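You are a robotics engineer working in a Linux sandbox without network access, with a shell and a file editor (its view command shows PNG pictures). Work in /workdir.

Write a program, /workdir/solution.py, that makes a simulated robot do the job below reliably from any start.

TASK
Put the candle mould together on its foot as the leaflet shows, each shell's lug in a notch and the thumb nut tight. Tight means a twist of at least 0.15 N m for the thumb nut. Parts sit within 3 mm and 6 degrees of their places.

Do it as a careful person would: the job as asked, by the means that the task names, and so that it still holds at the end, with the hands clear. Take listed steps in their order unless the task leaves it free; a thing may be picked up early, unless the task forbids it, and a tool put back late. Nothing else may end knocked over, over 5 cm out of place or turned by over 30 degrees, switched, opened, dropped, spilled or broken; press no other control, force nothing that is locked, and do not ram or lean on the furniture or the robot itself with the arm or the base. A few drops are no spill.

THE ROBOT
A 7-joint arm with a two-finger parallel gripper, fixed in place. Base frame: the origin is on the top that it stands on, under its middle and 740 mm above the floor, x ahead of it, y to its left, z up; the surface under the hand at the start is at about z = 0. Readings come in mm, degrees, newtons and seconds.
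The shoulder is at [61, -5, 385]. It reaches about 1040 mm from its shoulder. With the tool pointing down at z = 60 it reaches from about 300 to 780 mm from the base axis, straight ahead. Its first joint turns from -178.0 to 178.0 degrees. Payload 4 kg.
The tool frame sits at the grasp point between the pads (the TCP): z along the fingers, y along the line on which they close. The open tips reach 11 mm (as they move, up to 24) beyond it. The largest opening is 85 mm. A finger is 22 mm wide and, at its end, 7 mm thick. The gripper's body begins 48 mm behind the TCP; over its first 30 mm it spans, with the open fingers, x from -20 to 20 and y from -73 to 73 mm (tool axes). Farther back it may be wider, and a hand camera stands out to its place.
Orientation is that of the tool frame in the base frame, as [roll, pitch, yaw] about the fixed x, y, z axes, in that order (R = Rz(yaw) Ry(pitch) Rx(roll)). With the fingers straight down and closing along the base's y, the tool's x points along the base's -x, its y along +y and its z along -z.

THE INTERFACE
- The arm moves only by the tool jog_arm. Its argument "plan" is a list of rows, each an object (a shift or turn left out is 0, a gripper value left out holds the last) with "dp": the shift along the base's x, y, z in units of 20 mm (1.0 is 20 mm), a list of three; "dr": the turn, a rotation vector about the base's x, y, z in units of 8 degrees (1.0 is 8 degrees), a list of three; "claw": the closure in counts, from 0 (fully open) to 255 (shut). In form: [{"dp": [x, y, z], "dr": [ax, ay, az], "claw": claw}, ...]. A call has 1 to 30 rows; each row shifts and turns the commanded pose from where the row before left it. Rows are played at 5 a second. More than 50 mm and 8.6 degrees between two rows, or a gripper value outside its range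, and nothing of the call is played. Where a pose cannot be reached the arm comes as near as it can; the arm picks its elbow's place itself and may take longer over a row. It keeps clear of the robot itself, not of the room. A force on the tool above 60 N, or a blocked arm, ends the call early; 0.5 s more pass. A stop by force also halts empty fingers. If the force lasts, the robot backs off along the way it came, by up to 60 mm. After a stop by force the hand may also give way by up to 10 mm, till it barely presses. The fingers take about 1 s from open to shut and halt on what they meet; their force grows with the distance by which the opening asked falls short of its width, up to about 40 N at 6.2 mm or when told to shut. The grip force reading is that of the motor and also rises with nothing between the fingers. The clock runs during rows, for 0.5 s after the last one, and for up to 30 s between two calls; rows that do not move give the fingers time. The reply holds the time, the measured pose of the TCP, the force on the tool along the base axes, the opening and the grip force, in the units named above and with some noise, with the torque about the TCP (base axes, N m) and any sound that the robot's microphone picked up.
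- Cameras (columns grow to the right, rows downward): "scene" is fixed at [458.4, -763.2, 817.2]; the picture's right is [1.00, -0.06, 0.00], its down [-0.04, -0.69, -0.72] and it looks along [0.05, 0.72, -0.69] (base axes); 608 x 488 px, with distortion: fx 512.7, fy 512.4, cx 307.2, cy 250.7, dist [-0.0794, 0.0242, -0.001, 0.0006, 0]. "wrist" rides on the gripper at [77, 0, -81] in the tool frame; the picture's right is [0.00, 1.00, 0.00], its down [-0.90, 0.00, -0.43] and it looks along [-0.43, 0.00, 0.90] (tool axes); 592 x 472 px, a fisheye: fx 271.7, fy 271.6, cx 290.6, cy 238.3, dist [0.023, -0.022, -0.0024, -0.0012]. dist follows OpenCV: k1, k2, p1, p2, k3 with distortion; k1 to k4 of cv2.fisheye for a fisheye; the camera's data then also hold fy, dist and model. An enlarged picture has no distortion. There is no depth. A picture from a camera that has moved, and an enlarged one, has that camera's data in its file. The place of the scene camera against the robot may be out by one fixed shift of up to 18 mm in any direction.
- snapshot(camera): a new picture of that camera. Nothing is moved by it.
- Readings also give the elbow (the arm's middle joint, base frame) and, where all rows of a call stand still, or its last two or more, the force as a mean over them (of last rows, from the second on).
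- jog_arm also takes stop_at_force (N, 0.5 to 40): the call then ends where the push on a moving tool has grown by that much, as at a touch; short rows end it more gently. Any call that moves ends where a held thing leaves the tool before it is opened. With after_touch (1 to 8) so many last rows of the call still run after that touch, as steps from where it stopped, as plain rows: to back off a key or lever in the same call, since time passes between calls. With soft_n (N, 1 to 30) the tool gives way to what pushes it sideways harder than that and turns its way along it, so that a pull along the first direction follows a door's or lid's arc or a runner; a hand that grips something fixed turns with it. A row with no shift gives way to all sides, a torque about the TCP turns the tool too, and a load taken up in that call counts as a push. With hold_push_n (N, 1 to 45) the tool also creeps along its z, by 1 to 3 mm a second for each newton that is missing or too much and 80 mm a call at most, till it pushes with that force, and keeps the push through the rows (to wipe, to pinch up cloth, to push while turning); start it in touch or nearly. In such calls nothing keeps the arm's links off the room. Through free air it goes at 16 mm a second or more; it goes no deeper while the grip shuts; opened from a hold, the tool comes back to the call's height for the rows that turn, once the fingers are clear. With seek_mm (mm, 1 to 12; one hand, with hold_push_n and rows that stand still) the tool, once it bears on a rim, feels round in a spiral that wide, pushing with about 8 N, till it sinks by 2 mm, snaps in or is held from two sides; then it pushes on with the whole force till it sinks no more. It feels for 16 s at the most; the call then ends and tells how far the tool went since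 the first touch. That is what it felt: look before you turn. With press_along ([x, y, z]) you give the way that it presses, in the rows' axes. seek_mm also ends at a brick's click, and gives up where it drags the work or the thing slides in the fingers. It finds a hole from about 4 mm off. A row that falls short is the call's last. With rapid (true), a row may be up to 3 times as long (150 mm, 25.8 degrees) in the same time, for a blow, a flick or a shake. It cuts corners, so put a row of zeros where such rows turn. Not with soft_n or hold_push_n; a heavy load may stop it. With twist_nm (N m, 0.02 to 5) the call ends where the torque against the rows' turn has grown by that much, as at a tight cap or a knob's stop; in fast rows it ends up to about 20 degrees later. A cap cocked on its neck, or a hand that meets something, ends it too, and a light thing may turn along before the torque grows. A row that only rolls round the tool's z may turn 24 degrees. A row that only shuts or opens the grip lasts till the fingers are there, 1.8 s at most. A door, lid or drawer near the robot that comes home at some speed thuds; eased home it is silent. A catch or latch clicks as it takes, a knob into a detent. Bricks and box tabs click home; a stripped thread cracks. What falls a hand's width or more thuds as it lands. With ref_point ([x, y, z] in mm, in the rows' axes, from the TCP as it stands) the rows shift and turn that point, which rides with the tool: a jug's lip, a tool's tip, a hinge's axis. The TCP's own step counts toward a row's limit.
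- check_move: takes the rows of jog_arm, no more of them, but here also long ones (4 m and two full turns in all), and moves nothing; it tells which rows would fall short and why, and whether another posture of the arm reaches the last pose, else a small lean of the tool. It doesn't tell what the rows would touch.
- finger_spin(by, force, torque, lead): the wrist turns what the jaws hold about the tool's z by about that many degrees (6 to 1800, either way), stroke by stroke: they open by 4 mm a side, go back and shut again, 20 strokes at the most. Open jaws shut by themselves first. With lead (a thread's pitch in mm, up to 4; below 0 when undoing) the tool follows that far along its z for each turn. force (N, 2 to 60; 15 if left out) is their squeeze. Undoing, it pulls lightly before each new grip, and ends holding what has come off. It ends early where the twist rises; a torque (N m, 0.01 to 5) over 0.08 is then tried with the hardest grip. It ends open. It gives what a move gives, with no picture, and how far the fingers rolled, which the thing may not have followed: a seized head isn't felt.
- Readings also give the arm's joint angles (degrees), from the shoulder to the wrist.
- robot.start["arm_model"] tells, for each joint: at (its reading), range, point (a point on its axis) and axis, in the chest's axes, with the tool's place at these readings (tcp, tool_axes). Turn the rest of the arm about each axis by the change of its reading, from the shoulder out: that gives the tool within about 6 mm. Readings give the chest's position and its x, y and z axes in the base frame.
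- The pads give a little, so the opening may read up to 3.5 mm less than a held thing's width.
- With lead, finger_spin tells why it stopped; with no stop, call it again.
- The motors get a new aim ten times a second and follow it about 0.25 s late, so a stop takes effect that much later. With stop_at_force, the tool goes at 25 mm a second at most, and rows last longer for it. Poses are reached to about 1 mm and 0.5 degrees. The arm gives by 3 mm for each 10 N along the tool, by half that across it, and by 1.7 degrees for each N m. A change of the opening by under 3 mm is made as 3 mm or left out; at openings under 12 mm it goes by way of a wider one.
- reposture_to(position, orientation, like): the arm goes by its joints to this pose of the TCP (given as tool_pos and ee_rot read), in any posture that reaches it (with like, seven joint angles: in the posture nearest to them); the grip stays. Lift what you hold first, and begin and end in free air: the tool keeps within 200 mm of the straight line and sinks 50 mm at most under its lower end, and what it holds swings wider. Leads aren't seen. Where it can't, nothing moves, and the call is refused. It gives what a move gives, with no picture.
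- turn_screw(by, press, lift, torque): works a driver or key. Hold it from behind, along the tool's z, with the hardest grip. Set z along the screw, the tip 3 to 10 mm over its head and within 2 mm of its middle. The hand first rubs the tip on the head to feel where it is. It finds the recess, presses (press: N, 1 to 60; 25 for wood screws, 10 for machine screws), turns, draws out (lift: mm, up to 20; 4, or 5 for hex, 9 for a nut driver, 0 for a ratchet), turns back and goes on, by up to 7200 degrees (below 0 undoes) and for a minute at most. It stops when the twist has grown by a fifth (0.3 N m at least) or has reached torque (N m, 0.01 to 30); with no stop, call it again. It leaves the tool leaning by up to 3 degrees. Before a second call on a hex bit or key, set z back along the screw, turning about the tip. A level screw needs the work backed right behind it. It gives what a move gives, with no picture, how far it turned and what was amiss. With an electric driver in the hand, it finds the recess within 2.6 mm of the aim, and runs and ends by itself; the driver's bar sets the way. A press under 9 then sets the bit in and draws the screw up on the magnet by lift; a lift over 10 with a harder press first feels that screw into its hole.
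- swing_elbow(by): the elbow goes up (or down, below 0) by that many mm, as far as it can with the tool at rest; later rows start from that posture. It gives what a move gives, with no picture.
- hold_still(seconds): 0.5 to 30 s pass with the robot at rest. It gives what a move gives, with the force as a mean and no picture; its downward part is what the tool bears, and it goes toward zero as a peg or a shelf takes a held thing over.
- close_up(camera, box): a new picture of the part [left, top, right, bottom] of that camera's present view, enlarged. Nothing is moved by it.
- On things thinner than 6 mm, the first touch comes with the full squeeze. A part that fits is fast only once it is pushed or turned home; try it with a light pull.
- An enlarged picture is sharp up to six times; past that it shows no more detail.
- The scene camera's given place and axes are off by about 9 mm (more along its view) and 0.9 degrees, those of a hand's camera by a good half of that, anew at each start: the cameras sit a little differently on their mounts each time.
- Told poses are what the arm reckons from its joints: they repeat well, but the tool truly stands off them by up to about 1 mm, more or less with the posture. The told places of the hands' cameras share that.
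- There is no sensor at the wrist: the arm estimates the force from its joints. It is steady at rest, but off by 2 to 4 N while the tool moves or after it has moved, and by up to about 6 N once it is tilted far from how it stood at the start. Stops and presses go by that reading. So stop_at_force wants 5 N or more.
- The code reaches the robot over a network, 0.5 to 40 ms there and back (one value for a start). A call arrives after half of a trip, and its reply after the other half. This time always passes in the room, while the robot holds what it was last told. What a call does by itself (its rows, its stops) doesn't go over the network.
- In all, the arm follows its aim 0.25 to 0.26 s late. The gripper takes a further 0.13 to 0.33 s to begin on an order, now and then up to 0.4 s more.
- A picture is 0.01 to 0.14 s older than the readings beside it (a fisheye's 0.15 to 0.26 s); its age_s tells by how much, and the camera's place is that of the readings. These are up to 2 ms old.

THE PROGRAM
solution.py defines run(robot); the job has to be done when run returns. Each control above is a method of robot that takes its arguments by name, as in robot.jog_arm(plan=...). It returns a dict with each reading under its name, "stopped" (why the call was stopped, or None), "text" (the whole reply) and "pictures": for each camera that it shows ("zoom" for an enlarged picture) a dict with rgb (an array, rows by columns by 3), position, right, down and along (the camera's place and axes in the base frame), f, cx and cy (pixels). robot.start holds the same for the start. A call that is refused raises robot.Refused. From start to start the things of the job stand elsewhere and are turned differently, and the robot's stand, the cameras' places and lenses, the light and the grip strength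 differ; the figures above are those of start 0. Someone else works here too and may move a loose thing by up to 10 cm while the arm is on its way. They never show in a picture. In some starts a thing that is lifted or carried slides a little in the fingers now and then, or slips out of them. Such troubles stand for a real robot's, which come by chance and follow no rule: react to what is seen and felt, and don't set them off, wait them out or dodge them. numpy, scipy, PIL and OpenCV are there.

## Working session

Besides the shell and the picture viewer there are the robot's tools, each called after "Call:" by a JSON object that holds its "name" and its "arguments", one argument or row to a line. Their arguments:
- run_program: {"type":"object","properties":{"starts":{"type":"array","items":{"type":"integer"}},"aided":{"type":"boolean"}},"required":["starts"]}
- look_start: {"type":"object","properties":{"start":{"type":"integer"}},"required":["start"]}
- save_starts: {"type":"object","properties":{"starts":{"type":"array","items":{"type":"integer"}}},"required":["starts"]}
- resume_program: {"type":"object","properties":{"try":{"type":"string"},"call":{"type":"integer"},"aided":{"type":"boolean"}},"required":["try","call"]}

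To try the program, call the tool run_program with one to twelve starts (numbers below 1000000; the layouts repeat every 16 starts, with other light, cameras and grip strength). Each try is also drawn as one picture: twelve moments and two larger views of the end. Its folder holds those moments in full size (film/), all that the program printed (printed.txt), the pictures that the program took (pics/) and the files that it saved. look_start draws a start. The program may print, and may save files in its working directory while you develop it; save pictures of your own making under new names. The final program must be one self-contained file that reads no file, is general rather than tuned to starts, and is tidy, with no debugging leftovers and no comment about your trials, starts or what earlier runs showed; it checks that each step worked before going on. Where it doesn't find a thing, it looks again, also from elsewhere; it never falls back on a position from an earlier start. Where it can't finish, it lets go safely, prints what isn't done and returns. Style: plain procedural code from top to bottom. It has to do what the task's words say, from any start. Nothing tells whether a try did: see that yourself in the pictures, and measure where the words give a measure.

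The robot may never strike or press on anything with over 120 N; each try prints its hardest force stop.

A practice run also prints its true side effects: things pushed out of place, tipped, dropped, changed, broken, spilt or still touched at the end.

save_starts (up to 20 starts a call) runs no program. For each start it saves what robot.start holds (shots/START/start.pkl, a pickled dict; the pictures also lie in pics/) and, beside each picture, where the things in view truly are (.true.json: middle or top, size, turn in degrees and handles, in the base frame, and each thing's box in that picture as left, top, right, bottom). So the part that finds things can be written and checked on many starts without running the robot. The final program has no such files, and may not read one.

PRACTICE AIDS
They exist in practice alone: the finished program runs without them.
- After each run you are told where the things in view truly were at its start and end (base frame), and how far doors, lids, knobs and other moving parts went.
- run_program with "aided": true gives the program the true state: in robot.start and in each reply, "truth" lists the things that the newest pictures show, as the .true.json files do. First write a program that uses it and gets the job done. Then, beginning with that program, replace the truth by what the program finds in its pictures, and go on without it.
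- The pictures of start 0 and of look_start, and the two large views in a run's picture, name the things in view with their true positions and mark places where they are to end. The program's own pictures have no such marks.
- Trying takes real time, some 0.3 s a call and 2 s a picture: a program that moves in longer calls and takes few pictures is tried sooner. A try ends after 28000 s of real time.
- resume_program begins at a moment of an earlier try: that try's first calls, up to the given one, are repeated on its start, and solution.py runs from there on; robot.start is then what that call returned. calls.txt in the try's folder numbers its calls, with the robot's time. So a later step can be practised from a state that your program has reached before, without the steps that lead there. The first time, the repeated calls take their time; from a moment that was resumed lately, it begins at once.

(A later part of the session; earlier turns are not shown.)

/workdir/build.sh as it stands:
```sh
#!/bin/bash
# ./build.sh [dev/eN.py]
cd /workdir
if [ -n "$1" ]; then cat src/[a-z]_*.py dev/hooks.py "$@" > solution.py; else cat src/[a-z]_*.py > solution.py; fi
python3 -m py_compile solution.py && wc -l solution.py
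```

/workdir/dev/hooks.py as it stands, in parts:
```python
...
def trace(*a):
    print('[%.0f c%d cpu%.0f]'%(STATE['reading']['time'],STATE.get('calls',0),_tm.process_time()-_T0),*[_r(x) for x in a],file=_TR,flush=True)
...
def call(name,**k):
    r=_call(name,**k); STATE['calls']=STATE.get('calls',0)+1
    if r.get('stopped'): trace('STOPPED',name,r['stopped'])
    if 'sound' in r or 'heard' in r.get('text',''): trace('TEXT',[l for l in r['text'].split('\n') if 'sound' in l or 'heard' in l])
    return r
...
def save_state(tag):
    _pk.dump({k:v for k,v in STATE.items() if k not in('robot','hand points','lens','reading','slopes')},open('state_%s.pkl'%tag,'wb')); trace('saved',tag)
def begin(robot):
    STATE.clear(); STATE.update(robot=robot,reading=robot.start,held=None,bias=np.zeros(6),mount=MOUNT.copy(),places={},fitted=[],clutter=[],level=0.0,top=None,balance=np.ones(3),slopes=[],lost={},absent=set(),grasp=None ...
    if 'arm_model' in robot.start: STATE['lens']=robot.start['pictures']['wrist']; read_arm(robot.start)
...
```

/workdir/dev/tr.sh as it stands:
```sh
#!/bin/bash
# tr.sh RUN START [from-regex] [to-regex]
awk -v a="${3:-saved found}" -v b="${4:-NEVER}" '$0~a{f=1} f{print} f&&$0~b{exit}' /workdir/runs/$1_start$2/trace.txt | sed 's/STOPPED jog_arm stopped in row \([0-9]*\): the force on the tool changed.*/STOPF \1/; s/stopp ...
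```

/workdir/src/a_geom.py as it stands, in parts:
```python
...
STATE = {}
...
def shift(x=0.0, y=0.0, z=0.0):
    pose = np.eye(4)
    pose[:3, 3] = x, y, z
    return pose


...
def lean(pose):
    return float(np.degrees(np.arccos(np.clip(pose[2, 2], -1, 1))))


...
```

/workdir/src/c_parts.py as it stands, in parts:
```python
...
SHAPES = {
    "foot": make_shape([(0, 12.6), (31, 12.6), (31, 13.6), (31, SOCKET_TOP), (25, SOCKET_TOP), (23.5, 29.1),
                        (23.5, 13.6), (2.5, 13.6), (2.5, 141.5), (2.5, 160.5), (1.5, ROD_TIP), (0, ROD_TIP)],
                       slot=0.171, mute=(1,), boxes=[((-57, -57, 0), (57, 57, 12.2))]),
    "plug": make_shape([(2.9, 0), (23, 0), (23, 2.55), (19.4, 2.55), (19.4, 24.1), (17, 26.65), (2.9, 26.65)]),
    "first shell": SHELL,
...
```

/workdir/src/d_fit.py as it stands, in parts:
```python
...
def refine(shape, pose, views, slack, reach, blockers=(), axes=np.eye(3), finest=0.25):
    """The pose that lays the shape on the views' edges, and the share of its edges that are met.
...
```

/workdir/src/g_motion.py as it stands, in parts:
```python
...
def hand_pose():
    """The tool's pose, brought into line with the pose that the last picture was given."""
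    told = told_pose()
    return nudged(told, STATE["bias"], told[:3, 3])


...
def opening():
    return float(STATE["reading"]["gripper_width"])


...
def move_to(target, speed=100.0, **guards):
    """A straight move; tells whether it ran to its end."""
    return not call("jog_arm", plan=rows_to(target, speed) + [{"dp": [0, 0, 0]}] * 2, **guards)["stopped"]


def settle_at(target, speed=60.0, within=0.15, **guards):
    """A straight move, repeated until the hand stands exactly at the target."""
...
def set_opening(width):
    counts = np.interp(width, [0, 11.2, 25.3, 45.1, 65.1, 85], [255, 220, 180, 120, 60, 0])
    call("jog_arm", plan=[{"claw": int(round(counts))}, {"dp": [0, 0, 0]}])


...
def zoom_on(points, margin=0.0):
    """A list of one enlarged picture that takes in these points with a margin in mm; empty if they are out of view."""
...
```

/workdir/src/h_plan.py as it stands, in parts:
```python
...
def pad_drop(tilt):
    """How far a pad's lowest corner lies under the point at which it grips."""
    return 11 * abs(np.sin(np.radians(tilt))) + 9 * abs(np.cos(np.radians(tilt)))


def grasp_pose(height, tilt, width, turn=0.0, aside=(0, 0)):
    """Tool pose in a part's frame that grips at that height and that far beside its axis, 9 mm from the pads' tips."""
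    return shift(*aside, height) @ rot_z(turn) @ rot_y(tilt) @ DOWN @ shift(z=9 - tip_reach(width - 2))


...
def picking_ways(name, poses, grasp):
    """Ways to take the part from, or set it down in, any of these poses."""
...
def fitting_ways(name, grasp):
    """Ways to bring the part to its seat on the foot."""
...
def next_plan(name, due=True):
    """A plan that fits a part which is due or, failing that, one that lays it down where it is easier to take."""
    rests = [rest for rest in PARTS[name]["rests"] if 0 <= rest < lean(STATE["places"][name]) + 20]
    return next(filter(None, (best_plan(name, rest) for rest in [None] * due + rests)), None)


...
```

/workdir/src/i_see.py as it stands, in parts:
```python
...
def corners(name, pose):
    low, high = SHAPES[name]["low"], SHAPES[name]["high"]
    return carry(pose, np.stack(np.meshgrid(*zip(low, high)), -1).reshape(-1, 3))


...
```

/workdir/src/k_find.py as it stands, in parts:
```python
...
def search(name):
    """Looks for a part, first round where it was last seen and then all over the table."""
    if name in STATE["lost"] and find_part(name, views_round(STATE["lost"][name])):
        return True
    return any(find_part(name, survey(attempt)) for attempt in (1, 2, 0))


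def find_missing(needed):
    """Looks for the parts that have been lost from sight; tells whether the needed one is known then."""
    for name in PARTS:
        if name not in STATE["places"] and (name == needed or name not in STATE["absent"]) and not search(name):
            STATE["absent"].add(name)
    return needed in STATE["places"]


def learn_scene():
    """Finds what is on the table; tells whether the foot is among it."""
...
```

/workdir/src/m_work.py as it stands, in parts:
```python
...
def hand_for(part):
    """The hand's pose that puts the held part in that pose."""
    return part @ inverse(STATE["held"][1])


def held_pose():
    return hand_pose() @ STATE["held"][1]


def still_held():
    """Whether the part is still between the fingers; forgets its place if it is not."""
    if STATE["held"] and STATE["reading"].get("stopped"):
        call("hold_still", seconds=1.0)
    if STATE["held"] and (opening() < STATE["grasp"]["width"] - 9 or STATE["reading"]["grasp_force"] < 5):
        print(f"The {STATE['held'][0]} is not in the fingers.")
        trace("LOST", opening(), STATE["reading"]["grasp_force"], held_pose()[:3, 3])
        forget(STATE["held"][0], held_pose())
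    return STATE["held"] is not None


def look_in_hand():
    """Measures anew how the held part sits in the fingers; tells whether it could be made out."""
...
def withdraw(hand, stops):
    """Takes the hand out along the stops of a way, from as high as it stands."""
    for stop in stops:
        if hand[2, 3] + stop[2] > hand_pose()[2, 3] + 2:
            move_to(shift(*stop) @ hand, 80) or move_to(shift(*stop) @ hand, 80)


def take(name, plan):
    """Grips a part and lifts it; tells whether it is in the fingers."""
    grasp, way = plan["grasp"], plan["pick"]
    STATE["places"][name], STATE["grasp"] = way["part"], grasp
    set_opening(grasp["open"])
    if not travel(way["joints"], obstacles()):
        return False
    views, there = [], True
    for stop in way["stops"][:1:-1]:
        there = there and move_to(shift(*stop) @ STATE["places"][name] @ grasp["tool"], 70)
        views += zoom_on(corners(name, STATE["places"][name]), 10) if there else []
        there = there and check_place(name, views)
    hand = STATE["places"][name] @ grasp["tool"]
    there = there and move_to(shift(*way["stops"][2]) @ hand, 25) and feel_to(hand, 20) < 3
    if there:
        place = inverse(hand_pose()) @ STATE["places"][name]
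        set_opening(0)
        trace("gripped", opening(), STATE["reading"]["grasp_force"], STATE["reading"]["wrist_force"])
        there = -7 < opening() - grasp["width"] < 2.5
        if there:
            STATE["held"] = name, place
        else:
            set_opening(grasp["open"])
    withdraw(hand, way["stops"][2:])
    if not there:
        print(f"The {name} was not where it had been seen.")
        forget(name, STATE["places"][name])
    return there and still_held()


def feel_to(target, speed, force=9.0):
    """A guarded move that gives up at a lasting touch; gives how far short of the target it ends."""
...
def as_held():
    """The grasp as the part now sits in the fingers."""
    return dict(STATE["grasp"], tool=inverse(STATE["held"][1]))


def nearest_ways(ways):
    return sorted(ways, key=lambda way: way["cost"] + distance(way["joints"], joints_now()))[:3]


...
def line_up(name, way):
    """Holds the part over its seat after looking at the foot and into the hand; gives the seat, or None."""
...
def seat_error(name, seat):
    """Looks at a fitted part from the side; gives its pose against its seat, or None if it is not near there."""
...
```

View /workdir/runs/013_start2/film.png

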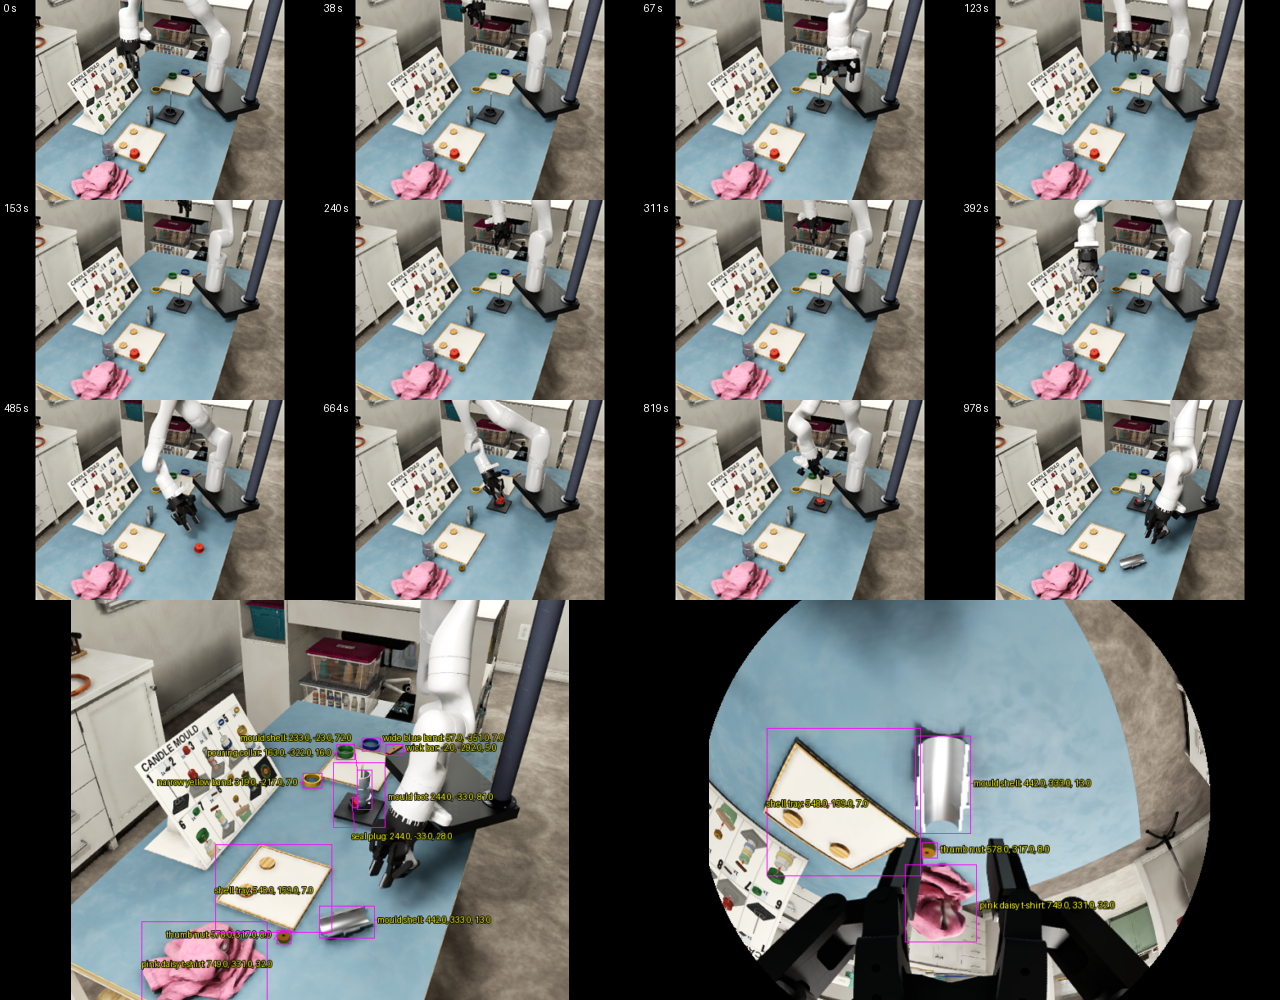

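```bash
cd /workdir && python3 - <<'EOF'
p='src/m_work.py'; s=open(p).read()
s=s.replace('opening() < STATE["grasp"]["width"] - 9 or','opening() < 0.68 * STATE["grasp"]["width"] or')
s=s.replace('there = -7 < opening() - grasp["width"] < 2.5','there = (0.72 * grasp["width"] if name == "plug" else grasp["width"] - 5) < opening() < grasp["width"] + 2.5')
open(p,'w').write(s)
EOF
cat > dev/e8.py <<'EOF'

def tr_truth(r,word):
    for t in r.get('truth',[]) or []:
        if word in t['name']: trace('   truth',t['name'],t['centre'],t['yaw'])
def plug_test(variant):
    name='plug'; plan=next_plan(name)
    if not plan or plan['rest'] is not None or not take(name,plan): return
    look_in_hand(); way=nearest_ways(fitting_ways(name,as_held()))[0]; seat=line_up(name,way)
    if seat is None: return
    for h,v in ((154,25),(151,20),(139,10),(24,25)):
        t=hand_for(seat@shift(z=h)); feel_to(t,v)
        if h==151: settle_at(t,20)
    call('hold_still',seconds=0.6); f0=np.array(STATE['reading']['wrist_force'])
    def step():
        call('jog_arm',plan=[{'dp':[0,0,-0.075]}]+[{'dp':[0,0,0]}]*2); return np.array(STATE['reading']['wrist_force'])-f0
    for k in range(30 if variant else 4):
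        f=step(); h=(inverse(seat)@held_pose())[:3,3]; trace('held push',h,f,opening())
        if f[2]>35 or h[2]<7.5: break
    set_opening(STATE['grasp']['open']); STATE['held']=None
    move_to(shift(z=45-(inverse(seat)@hand_pose()@inverse(plan['grasp']['tool']))[2,3])@hand_pose(),40)
    STATE['tag']='released'; V=zoom_on(corners(name,seat),20); tr_truth(STATE['reading'],'plug')
    trace('free plug',[(refine(SHAPES[name],shift(z=r)@seat,V,(1,1,3,2,2,3),2.0,[(SHAPES['foot'],STATE['places']['foot'])])) [1] for r in (0,4,8,12,16)])
    tilt=plan['grasp']['tilt']; set_opening(16); move_to(seat@grasp_pose(46+pad_drop(tilt),tilt,18),20)
    call('hold_still',seconds=0.6); f0=np.array(STATE['reading']['wrist_force'])
    for k in range(30):
        f=step(); h=(inverse(seat)@hand_pose()@inverse(grasp_pose(26.65+pad_drop(tilt),tilt,18)))[:3,3]; trace('tip push',h,f)
        if f[2]>35: break
    move_to(seat@grasp_pose(60+pad_drop(tilt),tilt,18),40); set_opening(50); move_to(seat@grasp_pose(190,tilt,18),80)
    STATE['places'][name]=seat; STATE['fitted'].append(name); seat_error(name,seat)
def shell_test(name,aside):
    if name not in STATE['places'] and not search(name): return False
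    pose=STATE['places'][name]
    if lean(pose)>10: trace('lying',name,pose[:3,3],lean(pose)); return False
    ways=[]
    for turn in (0,180):
        g={'tool':grasp_pose(99,0,45.9,turn,(aside,0)),'tilt':0,'width':45.9,'open':62,'cost':0,'final':True}
        ways+=[(w['cost'],g,w) for w in picking_ways(name,pose[None],g)]
    if not ways: trace('no way'); return False
    _,g,w=min(ways,key=lambda x:x[0]); trace('TEST',name,aside)
    if not take(name,{'grasp':g,'pick':w}): return True
    hand=STATE['places'][name]@g['tool']
    for d in ((0,0,140),(0,50,140),(0,0,140),(0,0,30)):
        move_to(shift(*d)@hand,100)
        if not look_in_hand(): return True
    feel_to(hand_for(shift(z=0.5)@STATE['places'][name]),15,6.0); set_opening(62); STATE['held']=None; withdraw(hand,w['stops'][2:])
    return True
def run(robot):
    begin(robot)
    if not learn_scene() or not find_missing('plug'): print('no foot'); return
    save_state('found')
    for aside in (0,0,13,13):
        for name in ('second shell','first shell'): shell_test(name,aside)
    find_missing('plug')
    plug_test(int(abs(robot.start['tool_pos'][0])*10)%2)
EOF
./build.sh dev/e8.py
```

```text
1953 solution.py
```

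Call:
{"name": "run_program", "arguments": {
  "starts": [2,6,12,4,3,10]
}}

```text
start 2: the program ran to its end; ended at 727 s after 434 calls; force stops 0; side effects: none; picture: runs/014_start2/film.png
truly, at the start (base frame, mm): mould foot middle [327.0, 29.0, 81.0], turned 133.0 degrees; seal plug middle [585.0, 232.0, 19.0], turned -95.0 degrees; mould shell middle [457.0, 52.0, 55.0], turned -41.0 degrees; mould shell middle [697.0, 210.0, 55.0], turned 59.0 degrees; wide blue band middle [57.0, -351.0, 7.0], turned -42.0 degrees; narrow yellow band middle [318.0, -216.0, 7.0], turned 101.0 degrees; pouring collar middle [163.0, -322.0, 16.0], turned -91.0 degrees; wick bar middle [-2.0, -292.0, 5.0], turned 24.0 degrees; thumb nut middle [578.0, 317.0, 8.0], turned 120.0 degrees; shell tray middle [548.0, 159.0, 7.0], turned -135.0 degrees; candle mould leaflet middle [615.0, -163.0, 133.0], turned -134.0 degrees
truly, at the end (base frame, mm): mould foot middle [351.0, 114.0, 81.0], turned 133.0 degrees; seal plug middle [351.0, 114.0, 28.0], turned -126.0 degrees; mould shell middle [436.0, 74.0, 55.0], turned -41.0 degrees; mould shell middle [696.0, 206.0, 55.0], turned 59.0 degrees; wide blue band middle [57.0, -351.0, 7.0], turned -42.0 degrees; narrow yellow band middle [318.0, -216.0, 7.0], turned 101.0 degrees; pouring collar middle [163.0, -322.0, 16.0], turned -91.0 degrees; wick bar middle [-2.0, -292.0, 5.0], turned 24.0 degrees; thumb nut middle [578.0, 317.0, 8.0], turned 120.0 degrees; shell tray middle [548.0, 159.0, 7.0], turned -135.0 degrees; candle mould leaflet middle [615.0, -163.0, 133.0], turned -134.0 degrees; mould parts tray middle [152.0, -237.0, 5.0], turned -135.0 degrees
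The second shell is not in the fingers.

start 6: the program ran to its end; ended at 506 s after 344 calls; force stops 0; side effects: none; picture: runs/014_start6/film.png
truly, at the start (base frame, mm): mould foot middle [328.0, -95.0, 81.0], turned -117.0 degrees; seal plug middle [378.0, 76.0, 14.0], turned 122.0 degrees; mould shell middle [688.0, 139.0, 55.0], turned 23.0 degrees; mould shell middle [583.0, 13.0, 55.0], turned -171.0 degrees; wide blue band middle [8.0, -365.0, 7.0], turned -46.0 degrees; narrow yellow band middle [187.0, -281.0, 12.0], turned -135.0 degrees; pouring collar middle [45.0, -280.0, 16.0], turned -135.0 degrees; wick bar middle [116.0, -210.0, 10.0], turned -135.0 degrees; thumb nut middle [549.0, 262.0, 8.0], turned -177.0 degrees; candle mould leaflet middle [493.0, -265.0, 133.0], turned -132.0 degrees; mould parts tray middle [116.0, -281.0, 5.0], turned -135.0 degrees
truly, at the end (base frame, mm): mould foot middle [328.0, -95.0, 81.0], turned -117.0 degrees; seal plug middle [328.0, -95.0, 28.0], turned 110.0 degrees; mould shell middle [686.0, 139.0, 55.0], turned 23.0 degrees; mould shell middle [658.0, 44.0, 15.0], turned -158.0 degrees; wide blue band middle [8.0, -365.0, 7.0], turned -46.0 degrees; narrow yellow band middle [187.0, -281.0, 12.0], turned -135.0 degrees; pouring collar middle [45.0, -280.0, 16.0], turned -135.0 degrees; wick bar middle [116.0, -210.0, 10.0], turned -135.0 degrees; thumb nut middle [549.0, 262.0, 8.0], turned -177.0 degrees; candle mould leaflet middle [493.0, -265.0, 133.0], turned -132.0 degrees; mould parts tray middle [116.0, -281.0, 5.0], turned -135.0 degrees; shell tray middle [513.0, 124.0, 7.0], turned -135.0 degrees
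The second shell is not in the fingers.

start 12: the program ran to its end; ended at 659 s after 401 calls; force stops 0; side effects: none; picture: runs/014_start12/film.png
truly, at the start (base frame, mm): mould foot middle [388.0, -42.0, 81.0], turned 48.0 degrees; seal plug middle [621.0, 69.0, 14.0], turned -71.0 degrees; mould shell middle [394.0, 115.0, 55.0], turned 17.0 degrees; mould shell middle [558.0, -14.0, 55.0], turned 79.0 degrees; wide blue band middle [255.0, -322.0, 7.0], turned -100.0 degrees; narrow yellow band middle [223.0, -237.0, 12.0], turned -135.0 degrees; pouring collar middle [19.0, -315.0, 11.0], turned 45.0 degrees; wick bar middle [152.0, -166.0, 10.0], turned -135.0 degrees; thumb nut middle [449.0, 75.0, 8.0], turned -32.0 degrees; candle mould leaflet middle [556.0, -235.0, 133.0], turned -135.0 degrees; shell tray middle [532.0, 215.0, 7.0], turned -128.0 degrees
truly, at the end (base frame, mm): mould foot middle [354.0, 24.0, 81.0], turned 45.0 degrees; seal plug middle [354.0, 24.0, 40.0], turned -37.0 degrees; mould shell middle [393.0, 115.0, 55.0], turned 18.0 degrees; mould shell middle [490.0, -116.0, 15.0], turned 50.0 degrees; wide blue band middle [255.0, -322.0, 7.0], turned -100.0 degrees; narrow yellow band middle [223.0, -237.0, 12.0], turned -135.0 degrees; pouring collar middle [19.0, -315.0, 11.0], turned 45.0 degrees; wick bar middle [152.0, -166.0, 10.0], turned -135.0 degrees; thumb nut middle [449.0, 75.0, 8.0], turned -32.0 degrees; shell tray middle [532.0, 215.0, 7.0], turned -128.0 degrees; candle mould leaflet middle [557.0, -235.0, 133.0], turned -135.0 degrees; mould parts tray middle [152.0, -237.0, 5.0], turned -135.0 degrees
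The first shell is not in the fingers.

start 4: the program ran to its end; ended at 621 s after 371 calls; force stops 0; side effects: none; picture: runs/014_start4/film.png
truly, at the start (base frame, mm): mould foot middle [413.0, 5.0, 81.0], turned -53.0 degrees; seal plug middle [521.0, 215.0, 19.0], turned 175.0 degrees; mould shell middle [623.0, 225.0, 60.0], turned -39.0 degrees; mould shell middle [580.0, 280.0, 60.0], turned 110.0 degrees; wide blue band middle [162.0, -258.0, 12.0], turned -147.0 degrees; narrow yellow band middle [159.0, -416.0, 7.0], turned 1.0 degrees; pouring collar middle [27.0, -311.0, 11.0], turned 178.0 degrees; wick bar middle [86.0, -357.0, 5.0], turned 44.0 degrees; thumb nut middle [646.0, 75.0, 8.0], turned -148.0 degrees; shell tray middle [564.0, 190.0, 7.0], turned -132.0 degrees; pink daisy t-shirt middle [749.0, 331.0, 32.0], its own corners (two of the hem, then the upper outer ends) [[696.0, 271.0, 1.0], [741.0, 328.0, 1.0], [853.0, 296.0, 1.0], [656.0, 346.0, 1.0]], the middle of its top edge [824.0, 374.0, 5.0], 21% lying open
truly, at the end (base frame, mm): mould foot middle [413.0, 5.0, 81.0], turned -53.0 degrees; seal plug middle [413.0, 5.0, 28.0], turned 177.0 degrees; mould shell middle [621.0, 230.0, 60.0], turned -39.0 degrees; mould shell middle [581.0, 278.0, 60.0], turned 108.0 degrees; wide blue band middle [162.0, -258.0, 12.0], turned -147.0 degrees; narrow yellow band middle [159.0, -416.0, 7.0], turned 1.0 degrees; pouring collar middle [27.0, -311.0, 11.0], turned 178.0 degrees; wick bar middle [86.0, -357.0, 5.0], turned 44.0 degrees; thumb nut middle [646.0, 75.0, 8.0], turned -148.0 degrees; shell tray middle [564.0, 190.0, 7.0], turned -132.0 degrees; candle mould leaflet middle [474.0,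 -279.0, 133.0], turned -143.0 degrees; mould parts tray middle [176.0, -189.0, 5.0], turned -147.0 degrees

start 3: the program ran to its end; ended at 536 s after 362 calls; force stops 0; side effects: none; picture: runs/014_start3/film.png
truly, at the start (base frame, mm): mould foot middle [322.0, 211.0, 81.0], turned 153.0 degrees; seal plug middle [230.0, 407.0, 19.0], turned 167.0 degrees; mould shell middle [143.0, 323.0, 55.0], turned -35.0 degrees; mould shell middle [403.0, 469.0, 55.0], turned 128.0 degrees; wide blue band middle [322.0, -159.0, 12.0], turned -92.0 degrees; narrow yellow band middle [326.0, -59.0, 12.0], turned -92.0 degrees; pouring collar middle [226.0, -247.0, 11.0], turned -164.0 degrees; wick bar middle [226.0, -55.0, 10.0], turned -92.0 degrees; thumb nut middle [345.0, 550.0, 9.0], turned -100.0 degrees; candle mould leaflet middle [536.0, 136.0, 133.0], turned -90.0 degrees; shell tray middle [289.0, 433.0, 7.0], turned -88.0 degrees
truly, at the end (base frame, mm): mould foot middle [322.0, 211.0, 81.0], turned 153.0 degrees; seal plug middle [323.0, 211.0, 28.0], turned 171.0 degrees; mould shell middle [142.0, 324.0, 55.0], turned -35.0 degrees; mould shell middle [406.0, 467.0, 55.0], turned 129.0 degrees; wide blue band middle [322.0, -159.0, 12.0], turned -92.0 degrees; narrow yellow band middle [326.0, -59.0, 12.0], turned -92.0 degrees; pouring collar middle [226.0, -247.0, 11.0], turned -164.0 degrees; wick bar middle [226.0, -55.0, 10.0], turned -92.0 degrees; thumb nut middle [345.0, 550.0, 9.0], turned -100.0 degrees; shell tray middle [289.0, 433.0, 7.0], turned -88.0 degrees; candle mould leaflet middle [536.0, 136.0, 133.0], turned -90.0 degrees; mould parts tray middle [274.0, -107.0, 5.0], turned -92.0 degrees

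start 10: the program ran to its end; ended at 458 s after 290 calls; force stops 0; side effects: none; picture: runs/014_start10/film.png
truly, at the start (base frame, mm): mould foot middle [324.0, -77.0, 81.0], turned -167.0 degrees; seal plug middle [580.0, 132.0, 19.0], turned -69.0 degrees; mould shell middle [554.0, -17.0, 55.0], turned -40.0 degrees; mould shell middle [502.0, 28.0, 55.0], turned -20.0 degrees; wide blue band middle [21.0, -388.0, 7.0], turned 143.0 degrees; narrow yellow band middle [187.0, -272.0, 12.0], turned -135.0 degrees; pouring collar middle [105.0, -449.0, 11.0], turned 20.0 degrees; wick bar middle [-25.0, -337.0, 5.0], turned 46.0 degrees; thumb nut middle [512.0, 182.0, 13.0], turned -2.0 degrees; candle mould leaflet middle [442.0, -304.0, 133.0], turned -126.0 degrees; mould parts tray middle [117.0, -272.0, 5.0], turned -135.0 degrees
truly, at the end (base frame, mm): mould foot middle [324.0, -77.0, 81.0], turned -167.0 degrees; seal plug middle [324.0, -78.0, 28.0], turned -131.0 degrees; mould shell middle [551.0, -96.0, 13.0], turned 168.0 degrees; mould shell middle [502.0, 30.0, 55.0], turned -20.0 degrees; wide blue band middle [21.0, -388.0, 7.0], turned 143.0 degrees; narrow yellow band middle [187.0, -272.0, 12.0], turned -135.0 degrees; pouring collar middle [105.0, -449.0, 11.0], turned 20.0 degrees; wick bar middle [-25.0, -337.0, 5.0], turned 46.0 degrees; thumb nut middle [511.0, 182.0, 13.0], turned -2.0 degrees; candle mould leaflet middle [442.0, -304.0, 133.0], turned -126.0 degrees; mould parts tray middle [117.0, -272.0, 5.0], turned -135.0 degrees; shell tray middle [556.0, 149.0, 7.0], turned -136.0 degrees
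The second shell was not where it had been seen.
```

```bash
cd /workdir; for s in 2 6 12 10; do echo == $s; dev/tr.sh 014 $s "saved found" "held push" | grep -v "spots\|STOPF\|feel\|inspect" | awk '/in hand/{split($0,a,/[][]/); split(a[4],b," "); split(a[6],c," "); if (b[1]^2+b[2]^2+b[3]^2<0.25 && c[1]^2+c[2]^2+c[3]^2<1) next} /part .*\] 0\.[4-9]/{next} {print}' | cut -c1-130; done
```

```text
== 2
[331 c184] saved found
[331 c184] TEST second shell 0
[353 c194] gripped 46.0 35.1 [-1.0 -0.8 -0.4]
[370 c208] TEST first shell 0
[394 c218] gripped 46.0 35.6 [0.3 0.2 -1.5]
[399 c222] in hand first shell 0.86 [0.07 -0.2 0.5] [-0.06 0.04 -0.22] w 46.0 35.2
[411 c232] TEST second shell 0
[435 c242] gripped 46.0 35.6 [0.1 -0.8 0.8]
[436 c243] STOPPED jog_arm stopped in row 4: the held thing left the tool
[439 c245] LOST 0.0 29.0 [445.14 64.27 57.57]
[439 c245] no way
[457 c257] TEST second shell 13
[479 c267] gripped 45.6 35.4 [-0.4 -0.6 -0.1]
[496 c281] TEST first shell 13
[520 c291] gripped 45.2 35.2 [-1.4 1.1 -0.1]
[537 c305] TEST second shell 13
[562 c315] gripped 45.2 35.2 [-0.2 0.6 -0.3]
[579 c329] TEST first shell 13
[603 c339] gripped 45.2 35.0 [0.2 -1.1 -1.4]
[608 c343] in hand first shell 0.84 [-0.01 0.31 0.43] [0.03 0.09 0.26] w 45.2 35.0
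[637 c364] gripped 33.1 32.0 [0.3 0.6 2.7]
[640 c367] in hand plug 0.92 [-0.66 0.03 0.9] [0.06 0.22 -0.1] w 33.1 32.1
[646 c372] foot [0.68] [0.47 -0.02 -0.16] 133.12 tip [351.72 115.21 163.78]
[648 c374] in hand plug 0.86 [-0.25 0.02 -0.01] [-0.25 -2.27 0.13] w 33.1 31.9
[665 c384] held push [0.24 -0.03 22.48] [0.8 0.0 0.8] 38.0
== 6
[171 c104] saved found
[171 c104] TEST second shell 0
[187 c114] gripped 46.0 40.9 [1.8 0.2 1.6]
[192 c118] in hand second shell 0.78 [0.91 -0.55 0.78] [0.18 2.33 4.36] w 45.6 40.7
[204 c128] TEST first shell 0
[216 c138] gripped 46.0 40.4 [0.6 0.5 0.2]
[220 c142] in hand first shell 0.64 [0.16 0.51 0.23] [-0.29 -0.36 -0.23] w 46.0 40.8
[233 c152] TEST second shell 0
[245 c162] gripped 46.0 40.7 [1.0 0.8 2.4]
[262 c176] TEST first shell 0
[274 c186] gripped 46.0 41.0 [-0.3 2.1 1.4]
[290 c200] TEST second shell 13
[302 c210] gripped 45.1 40.5 [0.8 -0.2 3.5]
[307 c214] in hand second shell 0.75 [-0.1 0.2 0.88] [-0.14 0.06 -0.09] w 45.1 41.1
[312 c220] in hand second shell 0.76 [1.84 -0.13 0.07] [0.21 -3.03 -0.04] w 43.7 34.5
[314 c221] STOPPED jog_arm stopped in row 8: the held thing left the tool
[316 c222] LOST 0.0 31.3 [602.09 16.8 7.37]
[320 c225] no way
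[334 c235] lying second shell [607.97 24.84 -0.03] 89.97
[334 c235] TEST first shell 13
[371 c245] gripped 45.1 40.2 [0.9 0.7 0.9]
[375 c249] in hand first shell 0.62 [-0.41 0.11 0.46] [0.09 -0.21 -0.21] w 45.1 40.1
[411 c272] gripped 32.8 41.5 [-1.3 -2.2 2.5]
[414 c275]   wide 0.46 [0.73 0.46 0.48 0.51 0.42]
[414 c275] in hand plug 0.68 [-0.14 -0.06 2.35] [0.09 0.21 0.29] w 32.8 41.8
[419 c280] foot [0.5] [-0.58 0.0 -0.15] 63.07 tip [327.74 -93.8 162.21]
[438 c292] held push [-0.75 0.15 22.41] [-0.6 0.2 0.9] 38.9
== 12
[334 c192] saved found
[334 c192] TEST second shell 0
[349 c203] gripped 46.1 34.2 [0.8 1.0 2.1]
[354 c207] in hand second shell 0.68 [-0.13 0.12 0.61] [-0.05 -0.13 0.55] w 46.1 34.2
[366 c217] TEST first shell 0
[380 c227] gripped 46.1 34.6 [1.7 0.6 2.4]
[390 c237] in hand first shell 0.84 [0.87 0.27 0.61] [0.07 1.6 -1.3] w 46.1 34.5
[397 c241] TEST second shell 0
[412 c251] gripped 46.1 35.0 [2.3 0.1 3.0]
[429 c265] TEST first shell 0
[443 c275] gripped 46.1 34.3 [0.9 0.0 2.6]
[460 c289] TEST second shell 13
[483 c299] gripped 45.2 34.8 [1.0 0.7 1.7]
[500 c313] TEST first shell 13
[523 c323] gripped 45.2 34.2 [2.0 1.5 1.2]
[525 c325] STOPPED jog_arm stopped in row 4: the held thing left the tool
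[526 c326] LOST 0.0 25.8 [554.65 -32.5 56.09]
[526 c326] no way
[544 c338] lying first shell [523.5 -73.15 0.21] 89.97
[586 c349] gripped 33.2 33.8 [0.6 -0.2 4.9]
[590 c352] in hand plug 0.81 [-1.11 0.09 2.01] [-0.94 0.36 1.8] w 33.2 34.8
[596 c357] foot [0.69] [-0.14 -0.14 0.73] 45.04 tip [353.04 23.83 163.45]
[615 c369] held push [0.29 -0.27 22.84] [0.2 -1.2 0.6] 38.4
== 10
[186 c102] saved found
[186 c102] TEST second shell 0
[208 c112] gripped 46.0 28.1 [0.9 -0.1 0.1]
[212 c116] in hand second shell 0.81 [-0.16 -0.36 0.33] [-0.01 -0.07 -0.36] w 46.0 28.9
[227 c128] TEST first shell 0
[239 c138] gripped 46.0 27.9 [1.7 -0.2 1.8]
[255 c152] TEST second shell 0
[260 c157] part second shell [0.04 0.06] 0.06 [-4.97 -2.62 0.06] [536.31 -9.6 1.2] -37.9
[260 c157] no way
[278 c169] lying second shell [551.0 -42.04 30.89] 93.05
[278 c169] TEST first shell 13
[308 c179] gripped 45.1 28.4 [3.0 -0.2 1.4]
[325 c193] lying second shell [551.0 -42.04 30.89] 93.05
[325 c193] TEST first shell 13
[336 c203] gripped 45.1 28.3 [1.4 -2.1 1.8]
[341 c207] in hand first shell 0.82 [-0.12 0.06 0.5] [0.16 0.08 0.3] w 45.1 28.6
[374 c229] gripped 34.4 28.4 [0.2 0.2 5.6]
[378 c232] in hand plug 0.83 [-0.58 0.18 1.48] [0.06 0.06 0.07] w 34.4 29.5
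[384 c238] foot [0.44] [0.34 -0.65 -0.9] 13.03 tip [323.24 -78.94 161.35]
[404 c250] held push [-0.04 0.9 22.39] [-0.1 0.8 0.0] 38.9
```

```bash
cd /workdir && for s in 2 6 12 4 3 10; do echo == $s; dev/tr.sh 014 $s "held push" | python3 -c "
import sys,re
o=''
for l in sys.stdin:
    m=re.search(r'(held|tip) push \[(\S+) (\S+) (\S+)\] \[(\S+) (\S+) (\S+)\] ?(\S*)',l)
    if m: o+=' %s%.1f:%.0f'%(m[1][0],float(m[4]),float(m[7]))+('(%s)'%m[8] if m[8] else '')
    else: o+='\n'+l.strip()+'\n'
print(o)"; done
```

```text
== 2
 h22.5:1(38.0) h21.0:1(38.0) h19.4:1(38.0) h17.8:1(38.0) h16.8:2(38.0) h15.5:3(38.0) h15.4:7(38.0) h15.4:10(38.0) h15.1:15(38.0) h14.6:16(38.0) h13.7:17(38.0) h12.7:18(38.0) h11.1:18(38.0) h9.6:18(38.0) h7.9:18(38.0) h6.5:18(38.0)
[685 c402] free plug [0.82 0.82 0.82 0.82 0.46]
 t18.1:-0 t16.5:-0 t15.1:1 t13.8:1 t12.1:1 t10.8:1 t8.5:-0 t7.7:0 t6.0:-0 t5.3:2 t5.2:5 t4.5:8 t4.5:11 t4.4:16 t4.3:18 t4.2:23 t4.0:25 t3.9:28 t3.2:32 t-0.6:27 t-0.5:29 t-0.6:34 t-0.8:36
[726 c434] CHECK plug [0.73 0.74 0.74 0.73] [-0.58 0.49 1.72] lean 1.16 yaw -0.01

== 6
 h22.4:1(38.9) h21.3:2(38.9) h19.1:2(38.9) h17.9:2(38.9) h16.6:3(38.9) h15.1:3(38.9) h14.6:6(38.9) h14.1:7(38.9) h14.1:12(38.9) h13.7:14(38.9) h12.6:12(38.9) h10.5:12(38.9) h9.2:12(38.9) h7.8:12(38.9) h6.7:12(38.9)
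[457 c309] free plug [0.63 0.63 0.63 0.64 0.43]
 t17.9:0 t16.4:-0 t14.8:0 t13.2:0 t11.8:1 t10.4:0 t8.7:2 t8.0:4 t7.9:6 t7.8:12 t7.4:14 t7.1:17 t7.0:20 t5.7:21 t5.3:24 t2.3:20 t2.0:24 t0.3:23 t0.3:27 t0.2:29 t-0.2:30 t-0.2:34 t-0.3:38
[506 c344] CHECK plug [0.76 0.76 0.75 0.75] [0.13 -0.27 0.57] lean 0.33 yaw 0.0

== 12
 h22.8:1(38.4) h21.0:2(38.4) h19.5:1(38.4) h18.2:1(38.4)
[622 c375] free plug [0.31 0.87 0.87 0.87 0.87]
 t18.0:1 t16.2:1 t14.7:-2 t13.5:2 t13.4:6 t13.3:9 t12.7:12 t12.6:14 t12.4:17 t11.8:20 t11.7:23 t11.6:26 t11.5:28 t11.1:33 t10.9:36
[659 c401] CHECK plug [0.27 0.88 0.88 0.88] [-0.51 0.31 12.58] lean 2.07 yaw 0.01

== 4
 h22.9:1(38.4) h20.9:-0(38.4) h19.7:0(38.4) h18.1:0(38.4)
[580 c338] free plug [0.36 0.36 0.83 0.83 0.83]
 t18.2:0 t16.9:-0 t15.2:-1 t13.7:-2 t12.2:-0 t10.8:-2 t9.1:-1 t7.5:-1 t6.8:-1 t5.5:-1 t3.4:-2 t1.7:-1 t0.3:0 t-1.0:1 t-1.5:3 t-1.7:7 t-1.7:9 t-1.6:14 t-1.8:16 t-1.7:21 t-1.7:24 t-1.8:28 t-1.8:30 t-1.9:35
[620 c371] CHECK plug [0.69 0.69 0.7 0.32] [-1.53 -0.47 0.6] lean 0.29 yaw -0.0

== 3
 h22.3:-0(38.0) h21.4:-0(38.0) h19.6:0(38.0) h17.9:0(38.0)
[495 c329] free plug [0.35 0.37 0.87 0.87 0.87]
 t18.3:-0 t16.5:-0 t15.1:-0 t14.6:3 t13.7:4 t13.3:7 t13.3:10 t13.0:12 t11.4:12 t10.8:14 t8.9:13 t7.3:14 t5.9:13 t5.7:16 t3.4:16 t3.2:19 t0.8:16 t0.5:19 t0.5:22 t-0.4:25 t-0.4:26 t-0.3:31 t-0.4:33 t-0.4:38
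[536 c362] CHECK plug [0.75 0.74 0.74 0.73] [-0.19 0.29 0.86] lean 0.25 yaw -0.0

== 10
 h22.4:0(38.9) h21.2:0(38.9) h19.0:1(38.9) h17.3:1(38.9)
[410 c256] free plug [0.18 0.26 0.7 0.7 0.7]
 t18.2:0 t17.0:1 t15.6:3 t13.8:3 t12.4:2 t10.9:3 t9.8:3 t8.3:4 t7.5:4 t5.5:4 t4.5:4 t2.5:3 t1.4:4 t1.0:6 t0.9:11 t0.9:14 t0.8:19 t0.8:22 t0.7:27 t0.7:30 t0.7:32 t0.7:37
[458 c290] CHECK plug [0.79 0.79 0.79 0.8] [-0.25 0.55 2.5] lean 0.37 yaw 0.01
```

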